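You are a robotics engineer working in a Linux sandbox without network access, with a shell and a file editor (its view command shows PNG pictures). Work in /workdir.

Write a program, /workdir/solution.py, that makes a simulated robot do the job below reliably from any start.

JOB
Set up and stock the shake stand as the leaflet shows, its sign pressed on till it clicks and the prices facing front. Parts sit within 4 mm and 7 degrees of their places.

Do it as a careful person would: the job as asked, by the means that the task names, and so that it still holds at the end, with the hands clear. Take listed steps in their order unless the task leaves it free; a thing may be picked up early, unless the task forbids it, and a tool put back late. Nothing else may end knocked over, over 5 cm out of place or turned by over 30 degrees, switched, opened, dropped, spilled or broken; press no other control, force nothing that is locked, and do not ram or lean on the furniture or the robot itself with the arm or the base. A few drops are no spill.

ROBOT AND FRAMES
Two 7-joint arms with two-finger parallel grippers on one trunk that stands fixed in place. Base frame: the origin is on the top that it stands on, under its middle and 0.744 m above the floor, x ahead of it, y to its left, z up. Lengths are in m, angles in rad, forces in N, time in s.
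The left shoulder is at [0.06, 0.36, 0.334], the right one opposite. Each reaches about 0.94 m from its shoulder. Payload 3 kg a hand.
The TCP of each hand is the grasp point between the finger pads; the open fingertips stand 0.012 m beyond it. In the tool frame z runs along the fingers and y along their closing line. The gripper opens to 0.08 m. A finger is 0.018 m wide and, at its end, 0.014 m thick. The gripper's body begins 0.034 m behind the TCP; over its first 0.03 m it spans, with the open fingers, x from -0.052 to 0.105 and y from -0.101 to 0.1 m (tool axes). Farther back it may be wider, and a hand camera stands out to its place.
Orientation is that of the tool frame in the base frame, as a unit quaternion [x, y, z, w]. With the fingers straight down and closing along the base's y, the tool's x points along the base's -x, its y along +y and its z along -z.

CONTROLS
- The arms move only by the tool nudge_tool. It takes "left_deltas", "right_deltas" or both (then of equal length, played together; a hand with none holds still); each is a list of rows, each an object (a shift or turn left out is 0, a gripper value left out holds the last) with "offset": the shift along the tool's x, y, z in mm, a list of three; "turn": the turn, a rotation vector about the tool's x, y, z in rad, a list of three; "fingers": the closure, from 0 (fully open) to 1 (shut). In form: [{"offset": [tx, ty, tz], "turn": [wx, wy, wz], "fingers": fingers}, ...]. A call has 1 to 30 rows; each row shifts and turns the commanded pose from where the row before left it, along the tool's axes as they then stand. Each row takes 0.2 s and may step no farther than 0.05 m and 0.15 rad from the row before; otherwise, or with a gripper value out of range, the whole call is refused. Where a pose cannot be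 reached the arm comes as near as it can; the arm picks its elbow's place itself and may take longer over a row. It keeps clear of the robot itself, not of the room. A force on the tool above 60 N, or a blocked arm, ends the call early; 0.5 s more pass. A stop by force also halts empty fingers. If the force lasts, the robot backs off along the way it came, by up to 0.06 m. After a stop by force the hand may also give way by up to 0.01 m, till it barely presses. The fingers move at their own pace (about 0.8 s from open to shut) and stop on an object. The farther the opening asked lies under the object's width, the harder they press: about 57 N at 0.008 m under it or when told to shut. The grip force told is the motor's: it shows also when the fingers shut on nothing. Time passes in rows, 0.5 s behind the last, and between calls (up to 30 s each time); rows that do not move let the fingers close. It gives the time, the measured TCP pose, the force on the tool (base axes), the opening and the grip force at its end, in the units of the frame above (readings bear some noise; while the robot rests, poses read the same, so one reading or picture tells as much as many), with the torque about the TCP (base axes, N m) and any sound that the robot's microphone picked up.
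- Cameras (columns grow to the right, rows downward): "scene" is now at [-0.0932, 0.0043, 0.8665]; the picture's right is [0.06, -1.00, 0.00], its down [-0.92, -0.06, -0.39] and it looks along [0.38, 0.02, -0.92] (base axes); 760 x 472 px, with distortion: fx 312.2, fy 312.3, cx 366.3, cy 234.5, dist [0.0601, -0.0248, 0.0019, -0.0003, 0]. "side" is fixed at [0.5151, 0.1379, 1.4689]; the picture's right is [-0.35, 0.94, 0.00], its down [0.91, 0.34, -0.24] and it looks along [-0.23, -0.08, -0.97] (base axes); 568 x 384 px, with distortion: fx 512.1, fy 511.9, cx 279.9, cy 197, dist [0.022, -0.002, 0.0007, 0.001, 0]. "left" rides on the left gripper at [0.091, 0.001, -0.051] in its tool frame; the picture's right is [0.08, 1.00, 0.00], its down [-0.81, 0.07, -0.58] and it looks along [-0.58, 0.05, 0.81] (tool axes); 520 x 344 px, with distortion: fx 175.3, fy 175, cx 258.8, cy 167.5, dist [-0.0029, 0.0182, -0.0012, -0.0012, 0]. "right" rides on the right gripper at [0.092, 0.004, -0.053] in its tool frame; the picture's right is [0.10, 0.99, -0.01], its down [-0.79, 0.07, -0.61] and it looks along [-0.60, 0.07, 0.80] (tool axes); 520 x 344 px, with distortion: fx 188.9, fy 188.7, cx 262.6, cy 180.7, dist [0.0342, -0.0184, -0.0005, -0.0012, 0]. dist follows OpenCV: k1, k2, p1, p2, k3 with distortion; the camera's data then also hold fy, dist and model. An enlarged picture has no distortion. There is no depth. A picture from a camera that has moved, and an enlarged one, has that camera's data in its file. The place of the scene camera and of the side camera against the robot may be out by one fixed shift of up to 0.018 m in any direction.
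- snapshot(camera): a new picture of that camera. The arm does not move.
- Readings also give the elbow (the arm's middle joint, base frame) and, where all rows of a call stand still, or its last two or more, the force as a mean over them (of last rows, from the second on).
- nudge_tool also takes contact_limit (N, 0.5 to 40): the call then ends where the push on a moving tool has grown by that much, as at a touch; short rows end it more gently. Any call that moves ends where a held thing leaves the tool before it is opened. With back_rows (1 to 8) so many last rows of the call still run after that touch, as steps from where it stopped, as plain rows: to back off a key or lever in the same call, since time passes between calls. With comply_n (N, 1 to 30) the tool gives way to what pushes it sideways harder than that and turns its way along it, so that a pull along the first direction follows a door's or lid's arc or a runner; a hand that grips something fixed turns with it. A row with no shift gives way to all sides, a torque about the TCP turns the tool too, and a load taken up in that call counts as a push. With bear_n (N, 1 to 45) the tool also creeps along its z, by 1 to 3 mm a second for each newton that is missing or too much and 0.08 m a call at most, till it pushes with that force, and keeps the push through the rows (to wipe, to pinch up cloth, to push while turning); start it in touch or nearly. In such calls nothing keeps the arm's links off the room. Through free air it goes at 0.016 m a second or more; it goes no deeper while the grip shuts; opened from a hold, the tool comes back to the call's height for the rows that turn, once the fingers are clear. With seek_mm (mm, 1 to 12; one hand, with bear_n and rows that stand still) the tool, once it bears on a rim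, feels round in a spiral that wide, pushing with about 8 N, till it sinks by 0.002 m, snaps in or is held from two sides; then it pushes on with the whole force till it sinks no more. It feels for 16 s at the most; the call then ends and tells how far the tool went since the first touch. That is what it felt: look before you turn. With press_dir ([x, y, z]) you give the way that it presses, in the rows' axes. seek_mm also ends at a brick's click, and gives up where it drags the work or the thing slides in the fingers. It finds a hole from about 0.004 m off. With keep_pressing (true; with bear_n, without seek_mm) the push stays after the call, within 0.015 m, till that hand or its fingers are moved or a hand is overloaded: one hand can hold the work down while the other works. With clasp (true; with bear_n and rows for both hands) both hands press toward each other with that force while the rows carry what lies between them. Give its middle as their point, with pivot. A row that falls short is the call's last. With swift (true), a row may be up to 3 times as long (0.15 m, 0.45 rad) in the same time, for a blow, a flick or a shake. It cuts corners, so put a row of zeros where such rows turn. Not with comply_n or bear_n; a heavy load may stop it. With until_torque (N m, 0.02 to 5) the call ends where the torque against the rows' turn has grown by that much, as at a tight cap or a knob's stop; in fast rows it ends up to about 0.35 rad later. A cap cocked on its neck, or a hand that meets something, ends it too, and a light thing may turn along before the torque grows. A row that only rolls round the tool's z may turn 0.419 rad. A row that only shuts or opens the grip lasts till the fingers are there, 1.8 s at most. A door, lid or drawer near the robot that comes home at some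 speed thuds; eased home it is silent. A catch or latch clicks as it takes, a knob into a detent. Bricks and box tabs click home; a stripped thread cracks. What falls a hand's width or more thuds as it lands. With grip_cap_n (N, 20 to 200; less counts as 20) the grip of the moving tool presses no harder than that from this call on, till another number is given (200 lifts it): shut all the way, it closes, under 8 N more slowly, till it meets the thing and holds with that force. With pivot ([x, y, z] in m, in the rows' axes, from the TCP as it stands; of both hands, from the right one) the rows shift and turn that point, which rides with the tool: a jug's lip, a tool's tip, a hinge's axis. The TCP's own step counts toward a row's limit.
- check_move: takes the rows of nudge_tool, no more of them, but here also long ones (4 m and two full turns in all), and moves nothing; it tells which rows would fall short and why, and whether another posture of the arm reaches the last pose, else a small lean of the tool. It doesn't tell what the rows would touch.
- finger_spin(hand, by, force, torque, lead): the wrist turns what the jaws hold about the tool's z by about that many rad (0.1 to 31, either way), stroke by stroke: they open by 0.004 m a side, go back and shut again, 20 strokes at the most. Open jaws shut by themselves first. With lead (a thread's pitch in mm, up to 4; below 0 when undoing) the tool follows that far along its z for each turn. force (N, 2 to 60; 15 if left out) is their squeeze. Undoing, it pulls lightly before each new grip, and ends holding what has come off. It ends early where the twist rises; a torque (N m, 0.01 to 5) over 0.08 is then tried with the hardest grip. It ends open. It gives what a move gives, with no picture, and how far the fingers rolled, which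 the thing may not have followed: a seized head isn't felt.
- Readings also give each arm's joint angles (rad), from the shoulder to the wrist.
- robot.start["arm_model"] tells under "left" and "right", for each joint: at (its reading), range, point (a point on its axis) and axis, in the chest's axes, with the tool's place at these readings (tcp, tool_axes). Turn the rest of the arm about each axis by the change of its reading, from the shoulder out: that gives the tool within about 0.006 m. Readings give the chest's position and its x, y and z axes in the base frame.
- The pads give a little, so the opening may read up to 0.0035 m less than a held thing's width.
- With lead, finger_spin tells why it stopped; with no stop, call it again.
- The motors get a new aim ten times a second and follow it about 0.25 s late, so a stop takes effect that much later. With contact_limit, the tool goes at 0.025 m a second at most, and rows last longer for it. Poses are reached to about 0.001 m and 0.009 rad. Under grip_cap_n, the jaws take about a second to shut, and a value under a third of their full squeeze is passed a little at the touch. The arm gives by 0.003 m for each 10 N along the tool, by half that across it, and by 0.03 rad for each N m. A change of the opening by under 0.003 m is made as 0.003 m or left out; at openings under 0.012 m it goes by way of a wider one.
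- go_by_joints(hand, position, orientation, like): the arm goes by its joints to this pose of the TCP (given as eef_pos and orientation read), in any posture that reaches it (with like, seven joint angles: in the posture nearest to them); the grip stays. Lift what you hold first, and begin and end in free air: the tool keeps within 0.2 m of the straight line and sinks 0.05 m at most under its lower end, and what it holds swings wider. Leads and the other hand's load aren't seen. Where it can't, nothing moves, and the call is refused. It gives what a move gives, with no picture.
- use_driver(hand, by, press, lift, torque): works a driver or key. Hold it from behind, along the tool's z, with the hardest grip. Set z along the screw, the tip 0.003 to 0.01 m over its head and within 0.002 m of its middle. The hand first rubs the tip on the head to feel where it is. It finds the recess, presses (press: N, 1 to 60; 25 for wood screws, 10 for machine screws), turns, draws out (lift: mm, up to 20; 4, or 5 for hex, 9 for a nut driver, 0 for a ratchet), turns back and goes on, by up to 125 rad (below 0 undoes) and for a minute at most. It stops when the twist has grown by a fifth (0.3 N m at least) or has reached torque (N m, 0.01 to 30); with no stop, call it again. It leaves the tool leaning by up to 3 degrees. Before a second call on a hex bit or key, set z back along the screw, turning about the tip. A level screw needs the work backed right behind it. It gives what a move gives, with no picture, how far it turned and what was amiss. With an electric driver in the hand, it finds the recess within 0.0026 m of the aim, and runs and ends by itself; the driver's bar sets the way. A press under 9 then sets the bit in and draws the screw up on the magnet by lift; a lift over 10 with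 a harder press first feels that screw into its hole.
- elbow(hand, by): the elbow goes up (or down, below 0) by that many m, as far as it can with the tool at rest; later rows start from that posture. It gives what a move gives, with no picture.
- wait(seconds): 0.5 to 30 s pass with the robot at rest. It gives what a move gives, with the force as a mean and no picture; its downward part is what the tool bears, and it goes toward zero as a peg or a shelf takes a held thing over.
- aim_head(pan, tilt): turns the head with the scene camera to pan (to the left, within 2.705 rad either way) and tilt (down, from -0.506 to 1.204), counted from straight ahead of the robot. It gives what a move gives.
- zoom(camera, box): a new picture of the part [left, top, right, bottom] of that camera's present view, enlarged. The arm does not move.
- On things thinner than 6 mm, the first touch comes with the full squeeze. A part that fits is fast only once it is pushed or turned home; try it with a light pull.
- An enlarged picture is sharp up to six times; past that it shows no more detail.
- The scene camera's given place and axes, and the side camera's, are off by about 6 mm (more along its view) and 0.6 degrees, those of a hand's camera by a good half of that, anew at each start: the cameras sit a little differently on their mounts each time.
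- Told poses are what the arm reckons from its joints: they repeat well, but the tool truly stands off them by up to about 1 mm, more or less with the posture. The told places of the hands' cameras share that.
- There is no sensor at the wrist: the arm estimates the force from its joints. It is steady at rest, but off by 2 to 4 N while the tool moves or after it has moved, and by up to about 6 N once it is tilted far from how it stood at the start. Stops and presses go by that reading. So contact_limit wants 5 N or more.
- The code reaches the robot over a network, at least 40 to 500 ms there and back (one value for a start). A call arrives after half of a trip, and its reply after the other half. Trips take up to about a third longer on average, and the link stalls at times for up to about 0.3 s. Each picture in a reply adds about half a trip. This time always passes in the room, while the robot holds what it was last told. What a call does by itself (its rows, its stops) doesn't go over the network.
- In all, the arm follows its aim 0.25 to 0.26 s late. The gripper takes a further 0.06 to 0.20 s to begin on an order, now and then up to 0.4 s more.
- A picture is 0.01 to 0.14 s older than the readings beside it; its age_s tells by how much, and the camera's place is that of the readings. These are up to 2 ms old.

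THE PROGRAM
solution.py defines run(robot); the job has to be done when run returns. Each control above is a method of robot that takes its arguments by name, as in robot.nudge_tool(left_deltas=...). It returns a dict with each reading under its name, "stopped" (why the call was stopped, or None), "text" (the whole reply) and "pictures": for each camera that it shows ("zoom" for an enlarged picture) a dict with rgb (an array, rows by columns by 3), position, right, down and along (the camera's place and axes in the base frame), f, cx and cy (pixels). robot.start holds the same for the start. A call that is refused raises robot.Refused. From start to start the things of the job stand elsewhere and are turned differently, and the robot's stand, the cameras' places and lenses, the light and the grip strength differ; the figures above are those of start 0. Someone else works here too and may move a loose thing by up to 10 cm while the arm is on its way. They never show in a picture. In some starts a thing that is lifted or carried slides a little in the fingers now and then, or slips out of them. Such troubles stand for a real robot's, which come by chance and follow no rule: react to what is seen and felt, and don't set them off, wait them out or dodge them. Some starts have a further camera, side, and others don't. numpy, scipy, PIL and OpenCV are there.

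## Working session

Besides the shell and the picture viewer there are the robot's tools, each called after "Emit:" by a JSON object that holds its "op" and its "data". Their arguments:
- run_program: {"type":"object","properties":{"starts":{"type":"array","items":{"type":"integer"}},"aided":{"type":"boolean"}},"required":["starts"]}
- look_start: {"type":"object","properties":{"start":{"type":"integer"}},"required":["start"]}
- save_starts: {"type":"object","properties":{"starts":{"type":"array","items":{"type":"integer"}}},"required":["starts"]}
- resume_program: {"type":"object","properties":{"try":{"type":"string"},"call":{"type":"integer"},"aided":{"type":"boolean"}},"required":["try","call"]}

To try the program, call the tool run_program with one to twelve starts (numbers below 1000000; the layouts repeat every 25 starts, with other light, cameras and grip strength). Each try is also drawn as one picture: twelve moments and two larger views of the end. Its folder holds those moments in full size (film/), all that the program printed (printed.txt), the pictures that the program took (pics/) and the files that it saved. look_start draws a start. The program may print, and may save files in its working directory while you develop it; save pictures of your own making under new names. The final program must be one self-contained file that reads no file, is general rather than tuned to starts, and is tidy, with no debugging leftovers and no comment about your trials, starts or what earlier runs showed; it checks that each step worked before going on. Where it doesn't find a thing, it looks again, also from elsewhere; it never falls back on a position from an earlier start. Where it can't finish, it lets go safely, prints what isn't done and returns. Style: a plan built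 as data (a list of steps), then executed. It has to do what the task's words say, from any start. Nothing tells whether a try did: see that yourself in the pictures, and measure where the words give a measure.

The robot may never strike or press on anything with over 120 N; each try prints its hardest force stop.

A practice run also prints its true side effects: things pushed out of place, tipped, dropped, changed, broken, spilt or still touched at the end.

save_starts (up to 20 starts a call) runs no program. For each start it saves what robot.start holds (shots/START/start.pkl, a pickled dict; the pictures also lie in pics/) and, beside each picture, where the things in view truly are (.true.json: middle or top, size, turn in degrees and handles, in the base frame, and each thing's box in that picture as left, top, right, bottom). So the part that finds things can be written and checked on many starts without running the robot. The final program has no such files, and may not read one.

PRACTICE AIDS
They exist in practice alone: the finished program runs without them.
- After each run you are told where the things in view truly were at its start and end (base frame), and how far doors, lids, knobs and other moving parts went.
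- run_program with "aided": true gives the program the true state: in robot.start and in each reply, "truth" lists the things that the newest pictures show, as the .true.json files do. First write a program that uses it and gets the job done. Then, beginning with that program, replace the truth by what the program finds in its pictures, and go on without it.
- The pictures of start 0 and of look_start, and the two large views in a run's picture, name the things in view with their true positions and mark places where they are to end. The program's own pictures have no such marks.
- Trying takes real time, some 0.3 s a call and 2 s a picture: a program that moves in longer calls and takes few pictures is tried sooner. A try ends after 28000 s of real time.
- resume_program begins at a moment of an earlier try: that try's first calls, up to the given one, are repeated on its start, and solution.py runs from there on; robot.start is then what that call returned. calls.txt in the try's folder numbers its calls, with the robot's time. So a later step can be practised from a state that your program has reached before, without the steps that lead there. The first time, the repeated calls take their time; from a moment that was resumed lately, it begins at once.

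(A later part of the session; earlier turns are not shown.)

```bash
cd /workdir; cat src/80_handling.py
```

```text
# ---------------------------------------------------------------------------
# Taking, carrying and setting down
# ---------------------------------------------------------------------------

TOUCH = 8.0
DRAG = 40.0

# How a part may sit in the fingers after a good grip.
SNUG = {"ticket": spread(0.2, 0.25, 0.5, 0.3, 0, 0), "bottle": spread(0.8, 0.3, 0.5, 0.2, 0.4, 0),
        **dict.fromkeys(("panel", "sign", "divider"), spread(1.5, 0.25, 0.5, 0.1, 0.3, 0.1))}

# Along the tool's axes: how it may sit after it has slid in them, and when only the fingertips hold its edges.
SLID = spread(5, 0.4, 7, 0.25, 6, 0.25)
PINCHED = spread(3, 0.6, 3, 2, 7, 0.5)
SWINGS = np.radians(sorted(range(-72, 73, 12), key=abs))

# Sideways offsets of the tries to feel a part into a mouth.
PROBES = sorted(1.3 * MM * grid([0, 1, -1], [0, 1, -1], [0]), key=np.linalg.norm)


class Handler:
    """Carries out moves, and checks each stage by sight and touch."""

    def __init__(self, scene):
        self.scene, self.rig = scene, scene.rig

    def grasp(self, move):
        """Sees where the part stands and closes the fingers on it; gives the way out."""
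        scene, rig, hand, part, grip = self.scene, self.rig, move.hand, move.part, move.grip
        expected = part.pose
        part.tried += (hand, grip.pose),
        scene.stand_at(hand, move.taking.joints)
        self.check_place(hand, *part.stack[:-1][:1], part)
        if gap_between(expected, part.pose)[0] > 0.008:
            raise Missing(f"the {part.kind} has been moved")
        tool, hover = part.pose @ move.taking.turn @ grip.pose, grip.hover(part.pose)
        way = [shift(*offset) @ tool for offset in move.taking.offsets]
        rig.set_opening(hand, grip.opening)
        rig.glide(hand, *way[::-1], shift(*hover) @ tool, contact_limit=TOUCH)
        if gap_between(rig.pose(hand), shift(*hover) @ tool)[0] < 0.003:
            if hover.any():
                rig.glide(hand, shift(*-0.7 * hover) @ tool, contact_limit=0.75 * TOUCH, speed=0.008)
            rig.set_opening(hand, 0)
        if not self.holds(hand, grip):
            rig.set_opening(hand, max(grip.opening, rig.opening(hand)))
            self.draw_back(hand, way)
            scene.lose(part)
            raise Missing(f"the fingers did not get the {part.kind}")
        slip = inverse(tool) @ rig.pose(hand)
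        pose = grip.pose @ shift(slip[0, 3], 0, slip[2, 3]) @ turn(y=rotation_vector(slip)[1])
        scene.held[hand], rig.sounds = (part, replace(grip, pose=pose)), ""
        part.origin, part.spot = part.spot if part.support else as_it_stands(part), None
        return way

    def take(self, move):
        way = self.grasp(move)
        move.part.clicked = False
        if self.rig.glide(move.hand, way[0], speed=0.04):
            self.rig.glide(move.hand, *way[1:], speed=0.08)
        self.expect_held(move.hand)

    def bring(self, move):
        self.take(move)
        self.set_down(move.hand, move.spot)

    def drag(self, move):
        """Drags a part over the table with whatever it stands in. The heavy base slides only if its side is raised."""
        scene, rig, hand, part = self.scene, self.rig, move.hand, move.part
        spot, lowest = part.spot, part.stack[0]
        way, start = self.grasp(move), rig.pose(hand)
        del scene.held[hand]
        part.spot = spot
        raised = shift(z=0.008 * (part is lowest)) @ start
        rig.glide(hand, raised, speed=0.01)
        rig.glide(hand, shift(*(move.spot.pose - part.pose)[:2, 3]) @ raised, contact_limit=DRAG)
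        change = shift(*(rig.pose(hand) - start)[:2, 3])
        rig.glide(hand, change @ start, speed=0.01)
        scene.correct(lowest, change @ lowest.pose)
        rig.set_opening(hand, move.grip.release)
        self.draw_back(hand, [change @ pose for pose in way])

    def slide(self, move):
        """Slides a lying part over the table under the fingertips."""
        rig, hand, part = self.rig, move.hand, move.part
        tool = part.pose @ move.grip.pose
        self.scene.stand_at(hand, move.taking.joints)
        rig.set_opening(hand, move.grip.opening)
        way = [shift(*offset) @ tool for offset in move.taking.offsets]
        if rig.glide(hand, *way[::-1], tool, contact_limit=TOUCH):
            rig.glide(hand, shift(z=-2 * HOVER) @ tool, contact_limit=0.75 * TOUCH, speed=0.01)
            rig.glide(hand, shift(*(move.spot.pose - part.pose)[:2, 3]) @ rig.aims[hand], speed=0.025,
                      bear_n=TOUCH, press_dir=(-tool[2, :3]).tolist())
        rig.aims[hand] = rig.pose(hand)
        self.draw_back(hand, [shift(*offset) @ rig.pose(hand) for offset in move.taking.offsets])
        part.pose, part.spot = move.spot.pose, move.spot
        part.slides += 1
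        self.scene.lose(part)

    def shove(self, move):
        """Eases a seated part off its floor, sets it right and lets go of it."""
        way, start = self.grasp(move), self.rig.pose(move.hand)
        if move.spot.clips and not move.part.clicked:
            self.press_home(move.hand, move.spot)
        self.shift_to(move.hand, move.spot)
        change = self.rig.pose(move.hand) @ inverse(start)
        self.let_go(move.hand, move.spot)
        self.draw_back(move.hand, [change @ pose for pose in way])

    def shift_to(self, hand, spot):
        scene, start, (part, grip) = self.scene, self.rig.pose(hand), self.scene.held[hand]
        tool = min((spot.ideal @ own_turn @ grip.pose for own_turn in part.shape.symmetries()),
                   key=lambda pose: gap_between(start, pose)[1])
        self.rig.glide(hand, shift(z=0.002) @ start, speed=0.02)
        self.rig.glide(hand, shift(z=0.002) @ tool, contact_limit=1.5 * TOUCH)
        self.rig.glide(hand, shift(z=-0.003) @ self.rig.aims[hand], contact_limit=TOUCH)
        if spot.clips:
            scene.correct(spot.support, spot.support.spot.ideal)

    def let_go(self, hand, spot):
        part, grip = self.scene.held.pop(hand)
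        self.rig.set_opening(hand, grip.release)
        part.pose, part.spot = spot.pose, spot
        if spot.askew:
            self.scene.lose(part)

    def draw_back(self, hand, way):
        height = self.rig.pose(hand)[2, 3]
        self.rig.glide(hand, *[pose for pose in way[:-1] if pose[2, 3] > height], way[-1], speed=0.06)

    def holds(self, hand, grip):
        return -min(0.0035, 0.6 * grip.width) < self.rig.opening(hand) - grip.width < 0.0035

    def expect_held(self, hand):
        part, grip = self.scene.held[hand]
        if not self.holds(hand, grip):
            raise Trouble(f"the {part.kind} slipped out of the fingers")

    def note_losses(self):
        self.scene.follow_hands()
        for hand, (part, grip) in list(self.scene.held.items()):
            if not self.holds(hand, grip):
                del self.scene.held[hand]
                self.scene.lose(part)

    def carry(self, hand, spot):
        """Takes the held part to where the way in to the spot begins."""
        part, grip = self.scene.held[hand]
        approach = best_approach(working_space(self.scene, hand, part, grip), spot, part.shape.symmetries(),
                                 grip, grip.release, self.rig.joints(hand), least_gap=0.5 * MM)
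        if not approach:
            raise NoWay(f"the {part.kind} cannot be set down as it is held")
        self.scene.stand_at(hand, approach.joints)
        self.expect_held(hand)
        return approach

    def sits_as_taken(self, hand):
        """Measures the held part with the hand's own camera; tells whether it has kept its place in the fingers."""
        scene, (part, _) = self.scene, self.scene.held[hand]
        view, expected = scene.picture(hand, scene.points(part)), part.pose
        return scene.measure(part, [view], SNUG[part.kind], 0.65, 0.4) and gap_between(expected, part.pose)[0] < 0.003

    def measure_hold(self, hand):
        """Measures the held part with both cameras, the other hand's from the side. It may have swung on the pads."""
        scene, (part, grip) = self.scene, self.scene.held[hand]
        play = (PINCHED if grip.pinch else SLID)[:6].reshape(2, 3)
        spreads = np.append(np.sqrt(play ** 2 @ grip.pose[:3, :3].T ** 2), 0)
        views = [scene.picture(hand, scene.points(part), 0.025)]
        with suppress(NoWay):
            ways = directions((0, 40, -40, 180, 140, -140), (20, 45), self.rig.pose(hand) @ QUARTER_TURN)
            views.append(scene.look_at(scene.points(part), ways, 0.3, scene.solids([part]), 0.025))

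        def fitted(swing):
            found = Fit(self.rig.pose(hand) @ turn(y=swing) @ inverse(grip.pose), scene.scale)
            for some, share in ((views[-1:], 1), (views, 1 / 3)):
                found = fit(some, part.shape, found.pose, scene.scale, share * spreads, scene.solids([part]))
            return 0.2 * abs(swing) - merit_of(found), found

        _, best = next(good_first(map(fitted, SWINGS), -0.7))
        if best.share > 0.6 and best.firmness > 0.3:
            scene.correct(part, best.pose)

    def set_down(self, hand, spot):
        """Brings the held part down on a spot, lets go of it there and draws back."""
        scene, rig, (part, grip) = self.scene, self.rig, self.scene.held[hand]
        part.goal = spot
        approach = self.carry(hand, spot)
        for failures in range(3):
            if failures or grip.pinch or not self.sits_as_taken(hand):
                self.measure_hold(hand)
                approach = self.carry(hand, spot)
            if spot.support:
                self.check_place(hand, spot.support.stack[0])
            tool = spot.pose @ approach.turn @ scene.held[hand][1].pose
            way = [shift(*offset) @ tool for offset in approach.offsets]
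            down = self.lower(hand, spot, tool, way)
            self.expect_held(hand)
            if down:
                if spot.clips:
                    self.press_home(hand, spot)
                    self.shift_to(hand, spot)
                self.let_go(hand, spot)
                return self.draw_back(hand, [shift(*offset) @ rig.aims[hand] for offset in approach.offsets])
            self.draw_back(hand, way)
        raise NoWay(f"the {part.kind} does not go into its place")

    def check_place(self, hand, *things):
        """Measures things from where the hand now is, or else from elsewhere; the hand ends where it was."""
        scene, joints = self.scene, self.rig.joints(hand)
        for thing in things:
            points = scene.points(thing)
            play = ASKEW / 10 if thing.askew else PLAY[thing.kind], 0.6 if thing.spot else 0.5
            if not scene.measure(thing, [scene.picture(hand, points)], *play):
                view = scene.look_at(points, directions(OBLIQUE, (40, 60), thing.pose), 0.3, scene.solids([thing]))
                if not scene.measure(thing, [view], *play):
                    scene.lose(thing)
                    raise Missing(f"the {thing.kind} is no longer where it was")
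        scene.stand_at(hand, joints)

    def lower(self, hand, spot, tool, way):
        """Goes down a way and feels for the spot's mouth; tells whether the part got in."""
        rig = self.rig
        if not rig.glide(hand, *way[::-1], contact_limit=1.5 * TOUCH):
            if rig.readings["stopped"]:
                return False
            self.draw_back(hand, way)
            raise NoWay(f"the {hand} arm does not get there")
        trim = blend(np.eye(4), inverse(rig.pose(hand)) @ way[0], 0.8)
        for probe in PROBES:
            aside = shift(*spot.pose[:3, :3] @ probe)
            if self.sink(hand, aside @ way[0] @ trim, aside @ tool @ trim, 0.004 * spot.clips):
                return True
            rig.glide(hand, aside @ way[0] @ trim, speed=0.04)
        return False

    def sink(self, hand, mouth, tool, beyond):
        """Goes down from a mouth by touch; tells whether the part got well into it."""
        rig = self.rig
        rig.glide(hand, mouth, shift(z=-beyond) @ tool, contact_limit=TOUCH, speed=0.025)
        depth, before = mouth[2, 3] - tool[2, 3] - 0.003, np.inf
        while 0.002 < (height := rig.pose(hand)[2, 3] - tool[2, 3]) < before - 0.0008:
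            rig.glide(hand, shift(z=-height) @ rig.pose(hand), contact_limit=TOUCH, speed=0.025)
            before = height
        return height < 0.45 * depth

    def press_home(self, hand, spot):
        """Presses the sign down, each time harder, till it clicks; but only if it is held near its middle."""
        rig, (sign, grip) = self.rig, self.scene.held[hand]
        for force in (16, 26, 36, 45) if abs(grip.pose[0, 3]) < 0.035 else ():
            if "snap" in rig.sounds or rig.pose(hand)[2, 3] < (spot.pose @ grip.pose)[2, 3] - 0.005:
                break
            rig.nudge(hand, [{}] * 8, bear_n=force, press_dir=(-rig.pose(hand)[2, :3]).tolist())
            rig.aims[hand] = rig.pose(hand)
        sign.clicked = "snap" in rig.sounds

    def put_away(self, hand):
        """Sets the held part down wherever it can rest."""
        part, _ = self.scene.held[hand]
        upright, *others = righting_spots(self.scene, part)
        for spot in itertools.chain(upright, [part.origin], *others):
            with suppress(NoWay):
                return self.set_down(hand, spot)
        raise NoWay(f"there is no place to set the {part.kind} down")

    def set_down_below(self, hand):
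        """Lowers the held part onto whatever is under it, and lets go."""
        above = self.rig.pose(hand)
        self.rig.glide(hand, shift(z=self.scene.table - above[2, 3]) @ above, contact_limit=TOUCH)
        self.let_go(hand, Spot(self.rig.pose(hand) @ inverse(self.scene.held[hand][1].pose)))
        self.draw_back(hand, [above])
```

```bash
cd /workdir; cat src/75_stand.py src/77_room.py src/68_search.py src/65_scene.py
```

```text
# ---------------------------------------------------------------------------
# The places in the stand
# ---------------------------------------------------------------------------

QUARTER_TURN = turn(z=np.pi / 2)


@dataclass(eq=False)
class Seat:
    """A part's place in the stand: on what, where (mm), the way out, its cap in the drawing and how it is turned.

    The part is let go at the release pose, counted from its place.
    """
    name: str
    kind: str
    support: str
    place: tuple
    way_out: tuple
    drawn: tuple = None
    turn: np.ndarray = field(default_factory=shift)
    release: np.ndarray = field(default_factory=shift)

    def spot(self, scene):
        return scene.spot(scene.the(self.support), self.place, self.turn @ self.release, self.way_out, self.name)

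    def parts(self, scene):
        """The part that is in this seat, or else the loose ones that are meant for it."""
        parts = scene.every(self.kind)
        return ([part for part in parts if part.seat == self.name]
                or [part for part in parts if not part.seat and part.flavour == scene.stock.get(self.drawn)])

    def settle(self, scene, part):
        """Takes a part to sit in this seat."""
        part.spot = scene.spot(scene.the(self.support), self.place, self.turn, self.way_out, self.name)
        part.pose = part.spot.pose


def stand_seats():
    """The parts' places, in the order of the leaflet."""
    sides = ("left", "middle", "right")
    seats = [Seat("back panel", "panel", "base", (0, PANEL_SLOT, FLOOR), ((0, 0, 38),)),
             Seat("sign", "sign", "panel", (0, 0, 150 - CLIP_DEPTH), ((0, 0, 14), (0, 0, 34), (0, -28, 70)))]
    seats += [Seat(f"{side} divider", "divider", "base", (x, TRAY_MIDDLE, FLOOR),
                   ((0, 0, 38), (0, 0, 52), (0, -28, 92)), turn=QUARTER_TURN)
              for side, x in (("left", -30), ("right", 30))]
    seats += [Seat(f"{row} {sides[lane]} bottle", "bottle", "base", (x, y, FLOOR),
                   ((0, 0, 38), (0, -24, 82)), (row, lane))
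              for row, y in ROWS.items() for lane, x in enumerate(LANES)]
    seats += [Seat(f"{sides[1 + out]} ticket", "ticket", "base", (LANES[1 + out], TICKET_SLOT, FLOOR),
                   ((0, 0, 13), (3.5 * out, 0, 15), (3.5 * out, 0, 24), (3.5 * out, -5, 64)), ("front", 1 + out),
                   release=shift(0.3 * MM * out, 0, (1 + 1.5 * abs(out)) * MM) @ turn(y=0.045 * out))
              for out in (0, -1, 1)]
    return seats


def miss_of(scene, part):
    """How far a seated part's middle is from its place, and how far the part is turned from it."""
    middle = shift(z=part.shape.height / 2 * scene.scale * MM)
    return gap_between(part.spot.ideal @ middle, part.pose @ middle)


# ---------------------------------------------------------------------------
# Making room, where the base stands too close to the robot or to the furniture
# ---------------------------------------------------------------------------

# What is asked of a place for the base: the highest cost of a move, and the room to spare at the furniture.
EASY = 2.4, 0.015
BEARABLE = 3.2, 0.004


def seats_in_reach(scene, base_pose, seats, cost, spare):
    """Whether each part could be held in its seat at less than that cost, with the base at that pose."""
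    scene = scene.imagined()
    scene.the("base").pose, scene.furniture = base_pose, [solid.grown(spare) for solid in scene.furniture]
    for seat in seats:
        seat.settle(scene, seat.parts(scene)[0])
    for seat in reversed(seats):
        (part,) = seat.parts(scene)
        if not within_reach(scene, part, seat.spot(scene), cost):
            return False
        scene.things.remove(part)
    return True


def can_build(scene, base_pose, seats):
    """Whether the parts could be brought to their seats, with the base at that pose. Tickets can always be handed on."""
    scene = scene.imagined()
    scene.the("base").pose = base_pose
    with suppress(NoWay):
        for seat in seats:
            if seat.kind != "ticket":
                seat.settle(scene, next_move(scene, seat.parts(scene), seat.spot(scene)).part)
        return True
    return False


class Slideway:
    """The room that a thing has to slide over the table with its load. From a tight place it may only move away."""

    def __init__(self, scene, thing, step=0.03):
        load, self.step = [thing, *scene.resting_on(thing)], step
        self.others = Obstacles([*scene.furniture, *scene.solids(load), *trunk_solids(scene.rig.arms.values())])
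        self.points = scene.points(thing)
        self.gap = self.others.distance(self.points).min()

    def is_free(self, start, end, count=8):
        offsets = np.linspace(start, end, count)
        need = np.minimum(self.gap - 0.002 + 0.15 * np.linalg.norm(offsets, axis=1), self.step * 2 / 3)
        return all(self.others.distance(self.points + offsets[:, None]).min(axis=1) > need)

    def routes(self):
        """For each place within reach, the offsets that lead there in the fewest straight steps."""
        steps, newest = self.step * np.arange(-8, 9), [np.zeros((1, 3))]
        ends = [end for end in grid(steps, steps, [0]) if end.any() and self.is_free(end, end, 1)]
        for _ in range(3):
            longer = [sorted((np.vstack([route, end]) for route in newest), key=length_of) for end in ends]
            found = [next((route for route in routes if self.is_free(*route[-2:])), None) for routes in longer]
            ends = [end for end, route in zip(ends, found) if route is None]
            newest = [route for route in found if route is not None]
            yield from newest


def length_of(route):
    return np.linalg.norm(np.diff(route, axis=0), axis=1).sum()


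def swept_room(scene, route):
    """The room that the base and the hand need for a drag along a route."""
    scene, solids = scene.imagined("bottle"), []
    base = scene.the("base")
    for step in np.diff(route, axis=0):
        move = best_drag(scene, base, step)
        solids += [solid.placed(pose) for pose in drag_poses(move) for solid in HAND_SOLIDS + CAMERA_SOLIDS]
        solids += [solid.placed(shift(*offset)).grown(0.02)
                   for offset in np.linspace(0, step, 7) for solid in base.solids(scene.scale)[:1]]
        base.pose = move.spot.pose
    return solids


def next_clearing(scene, solids):
    """A move that takes a loose bottle out of the room that the solids fill, if one stands in it."""
    bottles = [bottle for bottle in scene.every("bottle") if not (bottle.seat or bottle.askew)
               and Obstacles(solids).distance(scene.points(bottle)).min() < 0.015]
    for bottle in bottles:
        for spot in resting_spots(scene, bottle, solids):
            if move := best_move(scene, bottle, as_it_stands(bottle), spot, 7):
                return move
    if bottles:
        raise NoWay("no hand can take the bottles out of the base's way")
    return Move()


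def leads_to_good_place(scene, route, seats, demand):
    goal, cleared = shift(*route[-1]) @ scene.the("base").pose, scene.imagined()
    if not seats_in_reach(scene, goal, seats, *demand):
        return False
    solids = swept_room(scene, route)
    while move := next_clearing(cleared, solids):
        move.part.pose, move.part.spot = move.spot.pose, move.spot
    return can_build(cleared, goal, seats)


def route_to_better_place(scene, seats):
    """The offsets by which to drag the base to where the stand is easy to build; none, if it will do where it is."""
    base = scene.the("base")
    if seats_in_reach(scene, base.pose, seats, *BEARABLE) and can_build(scene, base.pose, seats):
        return np.zeros((1, 3))
    bare = scene.imagined("bottle")
    bottles = np.array([(bottle.pose - base.pose)[:3, 3] for bottle in scene.every("bottle")])

    def effort(route):
        return length_of(route) + 0.05 * len(route) + 0.04 * np.sum(np.linalg.norm(bottles - route[-1], axis=1) < 0.17)

    for step, demand in ((0.03, EASY), (0.015, EASY), (0.03, BEARABLE), (0.015, BEARABLE)):
        for route in sorted(Slideway(bare, bare.the("base"), step).routes(), key=effort):
            with suppress(NoWay):
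                if leads_to_good_place(scene, route, seats, demand):
                    return route
    return np.zeros((1, 3))


# ---------------------------------------------------------------------------
# Finding things again that have fallen or been moved
# ---------------------------------------------------------------------------

# The logarithms of the parts' red, green and blue against the table's; bottles and tickets also have their flavour's.
PAINTS = {"panel": [(-0.2, -0.2, -0.12), (-0.7, -0.7, -0.62)], "sign": [(-0.25, 0.05, -0.7)], "ticket": [],
          "divider": [(0.31, 0.36, 0.39), (-0.13, -0.15, -0.17)], "bottle": [(0.26, 0.31, 0.34)]}
TABLE_TOP = box((140, 600), (-420, 550), (-50, 10))


def merit_of(found):
    """How well the pictures bear out a fit; one that they show little of counts less."""
    return (found.share + found.firmness) / 2 * min(found.shown / 0.25, 1)


class Search:
    """Looks for what is no longer where it was."""

    def __init__(self, survey):
        self.survey, self.scene = survey, survey.scene

    def look_again(self):
        """Finds the base, the rack, the loose parts and all that is lost anew."""
        scene, survey = self.scene, self.survey
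        survey.views = []
        if not scene.every("bottle"):
            return
        for kind in ("base", "rack"):
            survey.seek(f"the {kind}", survey.find_support, scene.the(kind))
        for part in scene.things:
            loose = part.kind == "bottle" and part.spot and not part.support
            if part.askew or (loose and not scene.measure(part, survey.views, PLAY["bottle"], 0.62, 0.45)):
                scene.lose(part)
        self.find_lost()

    def find_lost(self):
        """Finds all that is lost. A part that was laid down is first looked for where it was let go."""
        scene = self.scene
        while scene.lost:
            part = scene.lost[0]
            if not (part.origin.askew and self.examine(part, scene.middle(part, part.origin.pose), [part.origin.pose])):
                self.survey.seek(f"the {part.kind}", self.find, part)
        self.survey.views = []

    def find(self, part):
        """Looks closely at each place where a lost part may be, till it is found."""
        survey, last = self.survey, part.pose[:3, 3] * [1, 1, 0]
        guesses = [spot.pose for spot in (part.origin, part.goal) if spot]
        if part.kind == "bottle":
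            guesses += [pose for _, pose, _ in survey.hunt("bottle", 3)]
        fits = self.fits(part, survey.views, last, 0.6 if part.kind == "bottle" else 0.35, guesses)
        guesses = [found.pose for found in fits[:3]] + guesses[:2]
        places = [self.scene.middle(part, pose) for pose in guesses] + [last]
        while places:
            if self.examine(part, places[0], guesses):
                return True
            places = [place for place in places if np.linalg.norm((place - places[0])[:2]) > 0.06]
        return False

    def fits(self, part, views, near, reach, guesses):
        """Fits of a lost part to the views, at the guessed poses and wherever its paint shows; best first."""
        scene, paints = self.scene, PAINTS[part.kind]
        if part.flavour is not None:
            paints = paints + [depth * self.survey.cap_colours[part.flavour] for depth in (0.55, 1, 1.5)]
        supports = scene.the("rack"), scene.the("base")
        backdrops = [[TABLE_TOP], *[support.solids(scene.scale) for support in supports]]
        clues = [Clues(view, paints, backdrops, scene.solids([*supports, *scene.lost]) + scene.furniture)
                 for view in views]
        poses = [pose for _, pose in hunt_fallen(clues, part.shape, scene.scale, scene.table, near, reach, 3)]
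        poses += [pose for pose in guesses if np.linalg.norm(pose[:2, 3] - near[:2]) < reach]
        fits = [fit_fallen(views, part.shape, pose, scene.scale, scene.solids()) for pose in poses]
        return sorted(fits, key=merit_of, reverse=True)

    def examine(self, part, place, guesses):
        """Looks for a lost part about a place, from three sides; tells whether it is there."""
        scene, views = self.scene, []
        middle = np.maximum(place, (-np.inf, -np.inf, scene.table + 0.022))
        field_of_view = grid(*[np.linspace(-1, 1, 3) * (0.09 if part.kind == "ticket" else 0.13)] * 2, [0])
        for azimuth in (0, 120, 240):
            ways = directions((azimuth, azimuth - 30, azimuth + 30), (50, 68))
            with suppress(NoWay):
                hand = scene.look_at(middle + 0.3 * field_of_view, ways, 0.3, scene.solids()).camera
                views.append(scene.picture(hand, middle + field_of_view, 0))
        for found in self.fits(part, views, place, 0.12, guesses)[:1] if len(views) > 1 else ():
            if part.kind == "bottle":
                part = self.lost_bottle_at(found.pose)
            if merit_of(found) > (0.55 if self.own_spots_at(part, found.pose) else 0.75):
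                spot = self.spot_at(part, found.pose)
                scene.lost.remove(part)
                part.pose, part.spot = spot.pose, spot
                part.fallen |= spot.askew
                return True
        return False

    def lost_bottle_at(self, pose):
        colour = self.survey.cap_colour(pose, CAP_TOP if pose[2, 2] > 0.7 else CAP_FLANK)
        bottles = [part for part in self.scene.lost if part.kind == "bottle"]
        return bottles[likest([colour], [self.survey.cap_colours[bottle.flavour] for bottle in bottles])[0]]

    def own_spots_at(self, part, pose):
        """Of the spots that a part came from and went to, those that a pose agrees with."""
        points = self.scene.points(Thing(part.kind, pose))
        play = 0.005 + 0.03 * points[:, 2].max()
        return [spot for spot in (part.origin, part.goal)
                if spot and Obstacles(part.solids(self.scene.scale, spot.pose)).distance(points).max() < play]

    def spot_at(self, part, pose):
        """The spot of a part found at a pose. It may have dropped into the place that it came from or went to."""
        scene = self.scene
        for spot in self.own_spots_at(part, pose):
            if spot.support and not spot.askew:
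                return spot
        if part.kind == "bottle":
            if pose[2, 2] > 0.99 and abs(pose[2, 3] - scene.table) < 0.005:
                return Spot(shift(*pose[:2, 3], scene.table))
            pose = pose @ turn(z=np.arctan2(pose[2, 1], pose[2, 0]))
        if part.kind == "ticket":
            pose = min((pose @ upended(part.shape, scene.scale, quarters) @ face
                        for quarters in (0, 2) for face in (np.eye(4), HALF_TURN)),
                       key=lambda like: gap_between(like, part.pose)[1])
        return Spot(pose, way_out=None)

    def orient(self, ticket):
        """Turns the frame of a ticket that stands again, so that its name is over its price and both on its front."""
        scene = self.scene
        for _ in range(2):
            ways = directions((-90, -65, -115), (35, 50, 62), ticket.pose)
            face = self.survey.face_of(ticket, scene.look_at(scene.points(ticket), ways, 0.22, scene.solids([ticket])))
            if face is None:
                break
            price, name = print_on(face)[8:-8, 1:6].mean(), print_on(face)[:, 8:].mean()
            if price > 0.06:
                if name < 0.16 * price:
                    turn_frame(ticket, upended(ticket.shape, scene.scale, 2))
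                return
            turn_frame(ticket, HALF_TURN)
        scene.lose(ticket)
        raise Missing("cannot read the ticket that fell")


# ---------------------------------------------------------------------------
# What is known of the table, and looking at it
# ---------------------------------------------------------------------------

LOOK_TILT = 0.35
OBLIQUE = (30, 65, 115, 150, -30, -65, -115, -150)
EVERYWHERE = (-2000, 2000)
WALL = box((-5, 2000), EVERYWHERE, EVERYWHERE)


def direction(azimuth, elevation):
    azimuth, elevation = np.radians([azimuth, elevation])
    return np.array([np.cos(azimuth) * np.cos(elevation), np.sin(azimuth) * np.cos(elevation), np.sin(elevation)])


def directions(azimuths, elevations, pose=np.eye(4)):
    """Ways to look from, in degrees; the azimuths count from the pose's x axis."""
    heading = np.degrees(yaw_of(pose))
    return [direction(heading + azimuth, elevation) for elevation in elevations for azimuth in azimuths]


def good_first(choices, cost):
    """Of choices that begin with their cost: those under that cost as they come, then the others, best first."""
    others = []
    for choice in choices:
        if choice[0] < cost:
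            yield choice
        else:
            others.append(choice)
    yield from sorted(others, key=lambda choice: choice[0])


class Scene:
    """The things found so far, the cameras that look at them and the arms' ways between them."""

    def __init__(self, rig):
        self.rig = rig
        self.scale, self.table = 1.0, -0.005
        self.things = []
        self.held = {}
        self.lost = []
        self.stock = {}
        self.furniture = [WALL.placed(shift(0.6))]
        self.unexplored = [box(EVERYWHERE, EVERYWHERE, (-100, 300))]
        self.mounts = {hand: np.eye(4) for hand in HANDS}
        self.viewfinders = {hand: View(hand, rig.call("snapshot", camera=hand)["pictures"][hand], np.eye(4))
                            for hand in HANDS}
        self.brackets = {hand: inverse(rig.pose(hand)) @ self.viewfinders[hand].told for hand in HANDS}

    def imagined(self, *without):
        """A copy in which the things can be moved in thought; some kinds of them may be left out."""
        scene = copy(self)
        scene.things = deepcopy([thing for thing in self.things if thing.kind not in without])
        return scene

    def every(self, kind):
        return [thing for thing in self.things if thing.kind == kind]

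    def the(self, kind):
        return self.every(kind)[0]

    def spot(self, support, place, own_turn, *more):
        """A spot on a support, given in the mm of that thing's shape."""
        return Spot(shift(*np.multiply(place, self.scale * MM)) @ own_turn, support, *more)

    def resting_on(self, support):
        """The things that a support carries, also by way of each other."""
        direct = [thing for thing in self.things if thing.support is support]
        return direct + [higher for thing in direct for higher in self.resting_on(thing)]

    def correct(self, thing, pose):
        """Takes a thing to be at another pose, with all that it carries."""
        change = pose @ inverse(thing.pose)
        for part in [thing, *self.resting_on(thing)]:
            part.pose = change @ part.pose
        for hand, (part, grip) in self.held.items():
            if part is thing:
                self.held[hand] = part, replace(grip, pose=inverse(pose) @ self.rig.pose(hand))

    def lose(self, thing):
        """Till a part is found again, it is thought far below its last place. One that bears another stays."""
        if thing.kind not in ("base", "rack") and not self.resting_on(thing):
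            thing.origin = thing.spot or thing.origin
            thing.pose, thing.spot = shift(z=-1) @ thing.pose, None
            self.lost.append(thing)

    def follow_hands(self):
        for hand, (part, grip) in self.held.items():
            part.pose = self.rig.pose(hand) @ inverse(grip.pose)

    def points(self, *things):
        self.follow_hands()
        return np.concatenate([solid.points(0.04) for thing in things for solid in thing.solids(self.scale)])

    def middle(self, thing, pose=None):
        return apply(thing.pose if pose is None else pose, thing.shape.height / 2 * self.scale * MM * UP)

    def solids(self, without=()):
        self.follow_hands()
        return [solid for thing in self.things if thing not in without for solid in thing.solids(self.scale)]

    def room(self):
        """The table, the furniture, and what may stand behind the robot, beside the job or where a lost part was."""
        ys = self.points(*self.things)[:, 1] / MM if self.things else np.array(EVERYWHERE)
        sides = (max(ys.max(), 250) + 130, 3000), (-3000, min(ys.min(), -350) - 130)
        return [box(EVERYWHERE, EVERYWHERE, (-100, self.table / MM)), *self.furniture, *self.unexplored,
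                box((-2000, -370), EVERYWHERE, EVERYWHERE), *[box((100, 2000), side, (0, 220)) for side in sides],
                *[solid for part in self.lost for solid in part.solids(self.scale, part.origin.pose)]]

    def space(self, hand, other_joints=None):
        part, grip = self.held.get(hand, (None, None))
        load = part.solids(self.scale, inverse(grip.pose)) if part else ()
        return Space(self.rig, hand, self.room() + self.solids([part]), load, other_joints)

    def is_at(self, hand, joints):
        return np.abs(self.rig.joints(hand) - joints).max() < 0.05

    def travel(self, hand, joints):
        """Takes an arm to a posture by a free way. If it strays, a new way is sought; if it sticks, it backs out."""
        for _ in range(4):
            space, start = self.space(hand), self.rig.joints(hand)
            route = [] if self.is_at(hand, joints) else space.route(start, joints)
            if route is not None and all(self.rig.swing(hand, posture) for posture in route[1:]):
                return
            here, back = (self.rig.pose(hand) @ shift(z=z) for z in (0, -0.04))
            if self.is_at(hand, start) and space.hand_gap(back)[0] > min(space.hand_gap(here)[0], TRAVEL_GAP):
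                self.rig.glide(hand, back, contact_limit=12)
        raise NoWay(f"the {hand} arm has no free way")

    def clear_for(self, hand):
        """Parks the other arm, unless it holds something."""
        if other_hand(hand) not in self.held:
            self.travel(other_hand(hand), PARKED)

    def covers(self, camera):
        """The parts of the robot that may stand in a camera's way."""
        solids = trunk_solids(self.rig.arms.values())
        for hand, arm in self.rig.arms.items():
            parts = HAND_SOLIDS + finger_solids(self.rig.opening(hand))
            if hand != camera:
                parts = parts + CAMERA_SOLIDS
            solids += [part.grown(2 * MM).placed(self.rig.pose(hand)) for part in parts]
            balls = zip(Arm.balls(arm.frames(self.rig.joints(hand)))[0], LINK_BALLS)
            solids += [Solid(shift(*middle), np.full(3, ball[4] * MM), True) for middle, ball in balls
                       if hand != camera or ball[0] < 5]
        return solids

    def picture(self, hand, points=None, margin=0.012):
        """A new view from a hand's camera: the whole picture, or one enlarged to the points."""
        if points is None:
            picture = self.rig.call("snapshot", camera=hand)["pictures"][hand]
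        else:
            finder = self.viewfinders[hand]
            finder.pose = self.rig.pose(hand) @ self.brackets[hand] @ self.mounts[hand]
            pixels = finder.project(points)
            pad = margin * finder.focal[0] / np.linalg.norm(points - finder.eye, axis=1).mean()
            low, high = np.clip([pixels.min(axis=0) - pad, pixels.max(axis=0) + pad], 0, finder.size)
            half = finder.size / 2 * np.clip(((high - low) / finder.size).max(), 1 / 6, 1)
            middle = np.clip((low + high) / 2, half, finder.size - half)
            corners = np.concatenate([middle - half, middle + half]).tolist()
            picture = self.rig.call("zoom", camera=hand, box=corners)["pictures"]["zoom"]
        return View(hand, picture, self.mounts[hand], self.covers(hand))

    def viewpoints(self, hand, points, ways, distance, hiding=(), rolls=8):
        """Postures from which the hand's camera sees the points: (cost, joints, camera pose), best first."""
        other = other_hand(hand)
        space, found = self.space(hand, None if other in self.held else PARKED), []
        middle = (points.min(axis=0) + points.max(axis=0)) / 2
        holder = [solid.placed(self.rig.pose(other)) for solid in HAND_SOLIDS + CAMERA_SOLIDS if other in self.held]
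        in_the_way = Obstacles([*hiding, *holder, *trunk_solids(self.rig.arms.values())])
        for way in ways:
            hidden = in_the_way.hide(middle + distance * way - 0.015 * UP, points, 0.5 * MM).mean()
            if hidden > 0.8:
                continue
            eye = (shift(*middle) @ turn(z=np.arctan2(way[1], way[0])) @ turn(y=np.arccos(way[2]))
                   @ shift(z=distance) @ FINGERS_DOWN)
            for roll in np.linspace(0, 2 * np.pi, rolls, endpoint=False):
                tool = eye @ turn(z=roll) @ turn(y=LOOK_TILT) @ shift(*-self.brackets[hand][:3, 3])
                if space.hand_gap(tool)[0] > TRAVEL_GAP:
                    cost, joints = space.best_posture([tool], self.rig.joints(hand), space.postures(tool))
                    if joints is not None:
                        found.append((cost + 6 * hidden, joints, tool @ self.brackets[hand]))
        return sorted(found, key=lambda viewpoint: viewpoint[0])

    def stand_at(self, hand, joints):
        """Brings an arm to rest in a posture, with the other out of its way and empty fingers out of the view."""
        self.clear_for(hand)
        if hand not in self.held and self.rig.opening(hand) < 0.07:
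            self.rig.set_opening(hand, FULL_OPENING)
        if not self.is_at(hand, joints):
            self.travel(hand, joints)
            self.rig.call("wait", seconds=0.5)

    def view_from(self, hand, joints, points=None, margin=0.012):
        self.stand_at(hand, joints)
        return self.picture(hand, points, margin)

    def look_at(self, points, ways, distance=0.25, hiding=(), margin=0.012):
        """Takes a free hand's camera to where it sees the points from one of the ways."""
        hands = sorted((hand for hand in HANDS if hand not in self.held), key=lambda hand: (
            np.linalg.norm(points.mean(axis=0) - self.rig.arms[hand].shoulder) + 0.2 * self.is_at(hand, PARKED)))
        choices = ((cost + 4 * farther, hand, joints) for farther, hand in itertools.product((0.0, 0.1, 0.2), hands)
                   for cost, joints, _ in self.viewpoints(hand, points, ways, distance + farther, hiding)[:2])
        for _, hand, joints in good_first(choices, 3.5):
            with suppress(NoWay):
                return self.view_from(hand, joints, points, margin)
        raise NoWay("the cameras find no place to look from")

    def measure(self, thing, views, spreads, least=0.6, firmness=0.3):
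        """Fits a thing's pose to the views; tells whether it is there. Only the base is fitted without its load."""
        load = [thing] if thing.kind == "base" else [thing, *self.resting_on(thing)]
        solids = self.solids(load)
        found = fit(views, assembly(load, self.scale), thing.pose, self.scale, spreads, solids)
        there = found.share >= least and found.firmness >= firmness
        if there:
            self.correct(thing, found.pose)
        return there
```

```bash
cd /workdir; tail -40 runs/037_start319/log.txt | cut -c1-220; cat runs/037_start319/printed.txt | tail -20 | cut -c1-200
```

```text
[352|653|750] fit_support -> 78 0.89 ([352.0, 154.0, -10.0], -80) 0.949
[352|653|751] fit_support -> 78 0.41 ([359.0, 155.0, -10.0], 100) 0.948
[352|653|751] fit_support -> 78 0.41 ([359.0, 155.0, -10.0], 100) 0.948
[352|653|752] fit_support -> 78 0.88 ([352.0, 154.0, -10.0], -80) 0.948
[352|653|752]   measure panel [78] True 0.85/0.85 moved [0.0, -0.1, -0.2] [-0.1, -0.0, -0.0] TRUE [0.1, -0.7, 1.0] yaw 0.2 tilt 0
[352|653|752] locate -> LOCATE base True ([352.0, 154.0, -10.0], -80)
[355|658|756] fit_support -> 79 0.96 ([354.0, 466.0, -10.0], -97) 0.947
[355|658|756] fit_support -> 79 0.85 ([354.0, 466.0, -10.0], 83) 0.948
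[355|658|757] fit_support -> 79 0.86 ([354.0, 466.0, -10.0], 83) 0.948
[355|658|757] fit_support -> 79 0.96 ([354.0, 466.0, -10.0], -97) 0.947
[355|658|757] locate -> LOCATE rack True ([354.0, 466.0, -10.0], -97)
[355|658|757]   measure bottle [74, 75, 76, 77] True 0.95/0.96 moved [0.1, 0.1, -0.1] [0.0, 0.0, 0.0] TRUE [1.0, 0.3, 0.9] yaw -23.0 tilt 0
[355|658|757]   measure bottle [74, 75, 76, 77] True 0.92/0.93 moved [0.0, 0.1, -0.1] [0.0, 0.0, 0.0] TRUE [0.7, -0.0, 0.5] yaw 15.0 tilt 0
[355|658|758] hunt -> bottle [('0.32', 504.0, -598.0), ('0.32', 480.0, -586.0), ('0.27', 220.0, -668.0)]
[355|658|765] fits -> bottle [74, 75, 76, 77] ['0.88 [369.0, 213.0, 62.0] t0', '0.61 [74.0, 193.0, 64.0] t124', '0.57 [48.0, 216.0, 18.0] t115']
[356|658|770]    ODD POSTURE left [-0.225, -0.131, 0.068, 2.33, -0.094, 1.363, 0.452] [0.119, 0.018, 0.086, 2.19, 0.219, 1.407, 1.233] [-0.047, 0.017, 0.255, 2.19, 0.215, 1.405, 1.237]
[367|678|788] fits -> bottle [81, 83, 85] ['0.94 [372.0, 215.0, 62.0] t2', '0.92 [370.0, 214.0, 62.0] t0', '0.88 [372.0, 220.0, 47.0] t6']
[367|678|788] examine -> EXAMINE True bottle [371.0, 215.0, 62.0] [0.0, 0.0, 1.0]  home TRUE [0.5, -1.3, -0.1] yaw 34.4 tilt 0
[367|678|788] CRASH Traceback (most recent call last):
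  File "solution.py", line 3073, in run
    _run(robot);verdict(robot)
    ~~~~^^^^^^^
  File "solution.py", line 2946, in run
    if not carry_out(job, step):
           ~~~~~~~~~^^^^^^^^^^^
  File "solution.py", line 3006, in g
    r=f(*a,**k)
  File "solution.py", line 2935, in carry_out
    step.action(job, *step.arguments)
    ~~~~~~~~~~~^^^^^^^^^^^^^^^^^^^^^^
  File "solution.py", line 2801, in fill
    if self.sits(seat, views):
       ~~~~~~~~~^^^^^^^^^^^^^
  File "solution.py", line 3006, in g
    r=f(*a,**k)
  File "solution.py", line 2819, in sits
    scene, part = self.scene, seat.parts(self.scene)[0]
                              ~~~~~~~~~~~~~~~~~~~~~~^^^
IndexError: list index out of range

put in the back left bottle: dropped bottle 212
put in the front left bottle: the bottle slipped out of the fingers
```

```bash
cd /workdir; grep -n "STEP\|EXAMINE\|TROUBLE\|dropped\|slipped\|let_go\|grasp\|sink\|lower" runs/037_start319/log.txt | tail -60 | cut -c1-220; cat dev/hooks.py | head -150
```

```text
65:[91|194|263] grasp -> 0.0029 0.0028 42.8
68:[101|207|283] sink -> True left [0.4, -0.0, 0.9] open 0.0029 F [0.2, -0.2, 0.5]
80:[120|234|313] grasp -> 0.0033 0.0038 43.1
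84:[129|248|331] sink -> True left [0.3, -0.2, -1.0] open 0.0037 F [1.0, -1.1, 1.1]
97:[151|281|366] grasp -> 0.0029 0.0028 43.3
100:[161|299|392] sink -> True left [0.1, 0.9, 0.4] open 0.0029 F [-0.5, -1.9, 3.7]
109:[176|328|414] grasp -> 0.0029 0.0028 43.2
114:[193|370|491] sink -> True left [-0.1, 0.1, 0.1] open 0.0029 F [2.1, 0.9, 2.5]
122:[207|400|516] grasp -> 0.0313 0.0323 43.2
124:[212|407|522] PRINT put in the back left bottle: dropped bottle 212
144:[246|458|574] examine -> EXAMINE True bottle [151.0, 189.0, 48.0] [0.0, 0.0, 1.0]   TRUE [0.5, 1.0, 0.6] yaw -42.0 tilt 0
149:[256|487|596] grasp -> 0.0325 0.0323 43.2
152:[268|504|614] sink -> True left [0.1, -0.4, -0.1] open 0.0325 F [-1.0, -0.9, 1.9]
160:[281|530|639] grasp -> 0.0313 0.0323 42.9
163:[293|549|662] sink -> True left [-0.4, 0.3, -0.3] open 0.0313 F [0.7, -2.3, 0.4]
171:[306|578|689] grasp -> 0.0325 0.0323 42.5
174:[316|594|707] sink -> True left [0.1, 0.5, 0.6] open 0.0325 F [-0.7, 0.0, 4.1]
182:[330|623|728] grasp -> 0.0325 0.0323 42.9
184:[332|625|730] PRINT put in the front left bottle: the bottle slipped out of the fingers
202:[367|678|788] examine -> EXAMINE True bottle [371.0, 215.0, 62.0] [0.0, 0.0, 1.0]  home TRUE [0.5, -1.3, -0.1] yaw 34.4 tilt 0


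import pickle,time,traceback
KIND={'stand base':'base','punched back panel':'panel','header sign':'sign','lane divider':'divider','price ticket':'ticket','shake bottle':'bottle','slotted block':'rack'}
TRUTHF=open('truth.txt','w');SWF=open('swings.txt','w');LOGF=open('log.txt','w');DEV={'n':0,'t':0,'truth':[],'t0':time.time()}
def log(*a): print('[%d|%.0f|%.0f]'%(DEV.get('calls',0),DEV['t'],time.time()-DEV['t0']),*a,file=LOGF,flush=True)
def rnd(a,k=1): return np.round(np.asarray(a,float),k).tolist()
_call=Rig.call
def call(self,control,**k):
    DEV['calls']=DEV.get('calls',0)+1
    if control=='go_by_joints': q0=self.joints(k['hand'])
    try: r=_call(self,control,**k)
    except Trouble as e:
        log('   REFUSED',e,*((k['hand'],q0.tolist(),rnd(k['like'],3)) if control=='go_by_joints' else ()));raise
    if control=='go_by_joints':
        print(k['hand'],q0.tolist(),rnd(k['like'],3),round(r['t']-DEV['t'],1),file=SWF,flush=True)
        if np.abs(self.joints(k['hand'])-k['like']).max()>0.12: log('   ODD POSTURE',k['hand'],q0.tolist(),rnd(k['like'],3),self.joints(k['hand']).tolist())
    DEV['t']=r.get('t',DEV['t'])
    if control in('zoom','snapshot'):
        DEV['truth']=r.get('truth') or []
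        for t in DEV['truth']:
            if 'size' in t:
                L=DEV.setdefault('seen',{}).setdefault(t['name'],[])
                if not any(np.linalg.norm(np.subtract(c,t['centre']))<0.004 for c in L): L.append(t['centre']);print(DEV['calls'],round(DEV['t']),t['name'],t['centre'],t['yaw'],t['tilt'],file=TRUTHF,flush=True)
    if control=='nudge_tool' and ('near' in r['text'] or 'short' in r['text']): log('   ?',[l[:200] for l in r['text'].split(chr(10)) if 'short' in l or 'near' in l])
    if r.get('stopped') or r.get('heard'): log('   !',control,(r.get('stopped') or '')[:200].replace('the force on the tool changed by as much as was asked','touch').split('; the commanded')[0],r.get('heard'))
    return r
Rig.call=call
_picture=Scene.picture
def picture(self,camera,*a,**k):
    v=_picture(self,camera,*a,**k);DEV['n']+=1;v.n=DEV['n']
    d={k:x for k,x in v.__dict__.items() if k not in('image','covers')};d['covers']=[s.__dict__ for s in v.covers];self.solids()
    pickle.dump(dict(view=d,truth=DEV['truth'],scale=self.scale,table=self.table,things=[{k:x for k,x in t.__dict__.items() if k in('kind','pose','flavour')} for t in self.things],state={k:v for k,v in self.rig.readings.items() if k not in('pictures','arm_model','truth')}),open('p%03d.pkl'%v.n,'wb'))
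    return v
Scene.picture=picture
def true_error(thing,scale):
    c=[t for t in DEV['truth'] if KIND.get(t['name'])==thing.kind and 'size' in t]
    if not c: return ''
    M=thing.pose@shift(z=thing.shape.height*scale*MM/2)
    t=min(c,key=lambda t:np.linalg.norm(t['centre']-M[:3,3]))
    return 'TRUE %s yaw %.1f tilt %s'%(rnd(apply(inverse(M),t['centre'])/MM),(t['yaw']-np.degrees(yaw_of(M))+45)%90-45,t['tilt'])
_fit=fit
def fit(*a,**k):
    DEV['fit']=_fit(*a,**k);return DEV['fit']
_measure=Scene.measure
def measure(self,thing,views,*a,**k):
    self.solids();old=thing.pose;ok=_measure(self,thing,views,*a,**k);d=inverse(old)@DEV['fit'].pose
    log('  measure',thing.kind,[v.n for v in views],ok,'%.2f/%.2f'%(DEV['fit'].share,DEV['fit'].firmness),'moved',rnd(d[:3,3]/MM),rnd(np.degrees(rotation_vector(d))),true_error(thing,self.scale))
    return ok
Scene.measure=measure

def wrap(owner,name,before=None,after=None):
    f=getattr(owner,name) if isinstance(owner,type) else owner[name]
    def g(*a,**k):
        if before: log(name,*before(*a,**k))
        r=f(*a,**k)
        if after: log(name,'->',*after(r,*a,**k))
        return r
    setattr(owner,name,g) if isinstance(owner,type) else owner.__setitem__(name,g)
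_print=print
def print(*a,**k):
    _print(*a,**k)
    if 'file' not in k: log('PRINT',*a)
def P(p): return rnd(p[:3,3]/MM,0),round(np.degrees(yaw_of(p)))
class Pick(pickle.Pickler):
    def persistent_id(s,o):
        if isinstance(o,type) and o.__name__ in globals() and globals()[o.__name__] is o and o.__module__==Job.__module__: return o.__name__
        if isinstance(o,Rig): return 'RIG'
def verdict(robot):
    sc=DEV['job'].scene;T=robot.snapshot(camera='scene').get('truth');out=[];worst=0
    if not T: return
    for seat in stand_seats():
        t=Thing(seat.kind,np.eye(4));seat.settle(sc,t);M=t.spot.ideal@shift(z=t.shape.height*sc.scale*MM/2)
        c=min([x for x in T if KIND.get(x['name'])==seat.kind and 'size' in x] or [dict(centre=[9,9,9],yaw=0,tilt=0)],key=lambda x:np.linalg.norm(x['centre']-M[:3,3]))
        d=apply(inverse(M),c['centre'])/MM;n=360/t.shape.turns;a=0 if seat.kind=='bottle' else (c['yaw']-np.degrees(yaw_of(M))+n/2)%n-n/2
        if seat.kind=='divider': a=(a+45)%90-45
        worst=max(worst,np.linalg.norm(d))
        if np.linalg.norm(d)>2.8 or abs(a)>4 or c['tilt']>4: out.append('%s %s %.0f %s'%(seat.name,rnd(d,1),a,c['tilt']))
    print('VERDICT worst %.1f'%worst,*out[:3])
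def save_state(j,s):
    DEV['job']=j
    v=j.survey.views;j.survey.views=[]
    try: Pick(open('state%04d.pkl'%DEV.get('calls',0),'wb')).dump((s.title,j))
    finally: j.survey.views=v
    return ['=====',s.title]
def load_state(robot,path):
    rig=Rig(robot)
    class U(pickle.Unpickler):
        def persistent_load(s,n): return rig if n=='RIG' else globals()[n]
    return U(open(path,'rb')).load()
wrap(globals(),'carry_out',save_state)
wrap(globals(),'hunt',None,lambda r,v,kind,*a:[kind,[('%.2f'%c,*P(p)[0][:2]) for c,p,s in r[:8]]])
wrap(globals(),'next_move',None,lambda m,sc,parts,spot:[m.hand,m.part.kind,m.part.flavour,'cost %.2f grip %.2f'%(m.cost,m.grip.cost),'direct' if m.spot is spot else ('VIA',P(m.spot.pose))])
wrap(Survey,'fit_support',None,lambda f,s,v,*a:[v.n,'%.2f'%f.share,P(f.pose),'%.3f'%f.scale])
wrap(Survey,'read_ticket',None,lambda r,s,t,v:[r,round(np.degrees(yaw_of(t.pose))),[x['yaw'] for x in DEV['truth'] if x['name']=='price ticket' and 'size' in x and np.hypot(*(x['centre']-t.pose[:3,3])[:2])<0.02]])
wrap(globals(),'route_to_better_place',None,lambda r,sc,seats:[P(sc.the('base').pose),'ROUTE'*(len(r)>1),rnd(r[1:,:2]/MM,0)])
wrap(Handler,'drag',lambda s,m:['DRAG',m.hand,m.part.kind,P(m.part.stack[0].pose),P(m.spot.pose),rnd(m.grip.pose[:3,3]/MM,0),'%.1f'%m.cost])
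wrap(Survey,'locate',None,lambda r,s,t,p:['LOCATE',t.kind,r,P(t.pose)])
wrap(Handler,'shove',lambda s,m:['SHOVE',m.part.kind])
wrap(Job,'sits',None,lambda r,j,seat,v:[r,rnd(np.multiply(miss_of(j.scene,seat.parts(j.scene)[0]),(1000,57.3))) if seat.parts(j.scene)[0].seat else '-'])
wrap(Survey,'calibrate',None,lambda r,s:[s.scene.scale,s.scene.table,{h:(rnd(m[:3,3]/MM),rnd(rotation_vector(m)*1000)) for h,m in s.scene.mounts.items()}])
wrap(Survey,'read_leaflet',None,lambda r,s:['%.2f'%DEV['fit'].share,rnd(np.exp(s.lane_colours),0),list(s.scene.stock.values())])
wrap(Survey,'name_flavours',None,lambda r,s,parts,c,f:[(p.flavour,P(p.pose),rnd(x,2)) for p,x in zip(parts,c)])
wrap(Handler,'sink',None,lambda r,s,h,mouth,tool,b:[r,'left',rnd((s.rig.pose(h)-tool)[:3,3]@s.scene.the('base').pose[:3,:3]/MM),'open',s.rig.opening(h),'F',s.rig.readings[h+'_contact_force']])
wrap(Handler,'grasp',None,lambda r,s,m:[s.rig.opening(m.hand),'%.4f'%m.grip.width,s.rig.readings[m.hand+'_grip_force']])
wrap(Handler,'shift_to',None,lambda r,s,h,sp:[s.rig.readings[h+'_contact_force'],s.rig.readings[h+'_moment'],rnd((s.rig.pose(h)@inverse(s.scene.held[h][1].pose)-sp.ideal)[:3,3]/MM)])
wrap(Handler,'measure_hold',lambda s,h:['HOLD'])
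def desc(m):
    t=m.spot.pose;g=m.grip;st='up' if t[2,2]>.9 else ('end' if abs(t[2,0])>.9 and m.part.kind!='bottle' else 'flat');tk=m.part.pose@m.taking.turn@g.pose
    return '%s %s w%.0f at%s tilt%.0f->%s%s %s c%.1f'%(m.part.kind,m.hand,g.width/MM,rnd(g.pose[:3,3]/MM,0),np.degrees(np.arccos(min(1,-tk[2,2]))),st,'' if m.spot.support else '(T)',P(t)[0],m.cost)
wrap(Handler,'bring',lambda s,m:['RIGHTING',desc(m)] if m.part.askew else [])
wrap(Handler,'slide',lambda s,m:['SLIDE',desc(m),rnd((m.spot.pose-m.part.pose)[:2,3]/MM,0)])
wrap(Search,'fits',None,lambda r,s,p,v,*a:[p.kind,[x.n for x in v],['%.2f %s t%.0f'%(merit_of(f),rnd(s.scene.middle(p,f.pose)/MM,0),np.degrees(np.arccos(min(1,f.pose[2,2])))) for f in r[:3]]])
wrap(Search,'examine',None,lambda r,s,p,*a:['EXAMINE',r,p.kind,rnd(s.scene.middle(p)/MM,0),rnd(p.pose[2,:3],2),'askew'*bool(p.askew),'home'*bool(p.support),true_error(p,s.scene.scale)])
wrap(Search,'orient',None,lambda r,s,p:['ORIENT',p.askew,P(p.pose),true_error(p,s.scene.scale)])
wrap(Survey,'face_of',None,lambda r,*a:[None] if r is None else rnd([print_on(r)[8:-8,1:6].mean(),print_on(r)[:,8:].mean()],3))
_run=run
def run(robot):
    try:
        if 'RESUME' in globals():
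            title,job=load_state(robot,RESUME);plan=make_plan();plan=plan[[s.title for s in plan].index(title):]
            globals()['make_plan']=lambda:plan;Job.__init__=lambda s,r:s.__dict__.update(job.__dict__)
        _run(robot);verdict(robot)
    except Exception: log('CRASH',traceback.format_exc())
```

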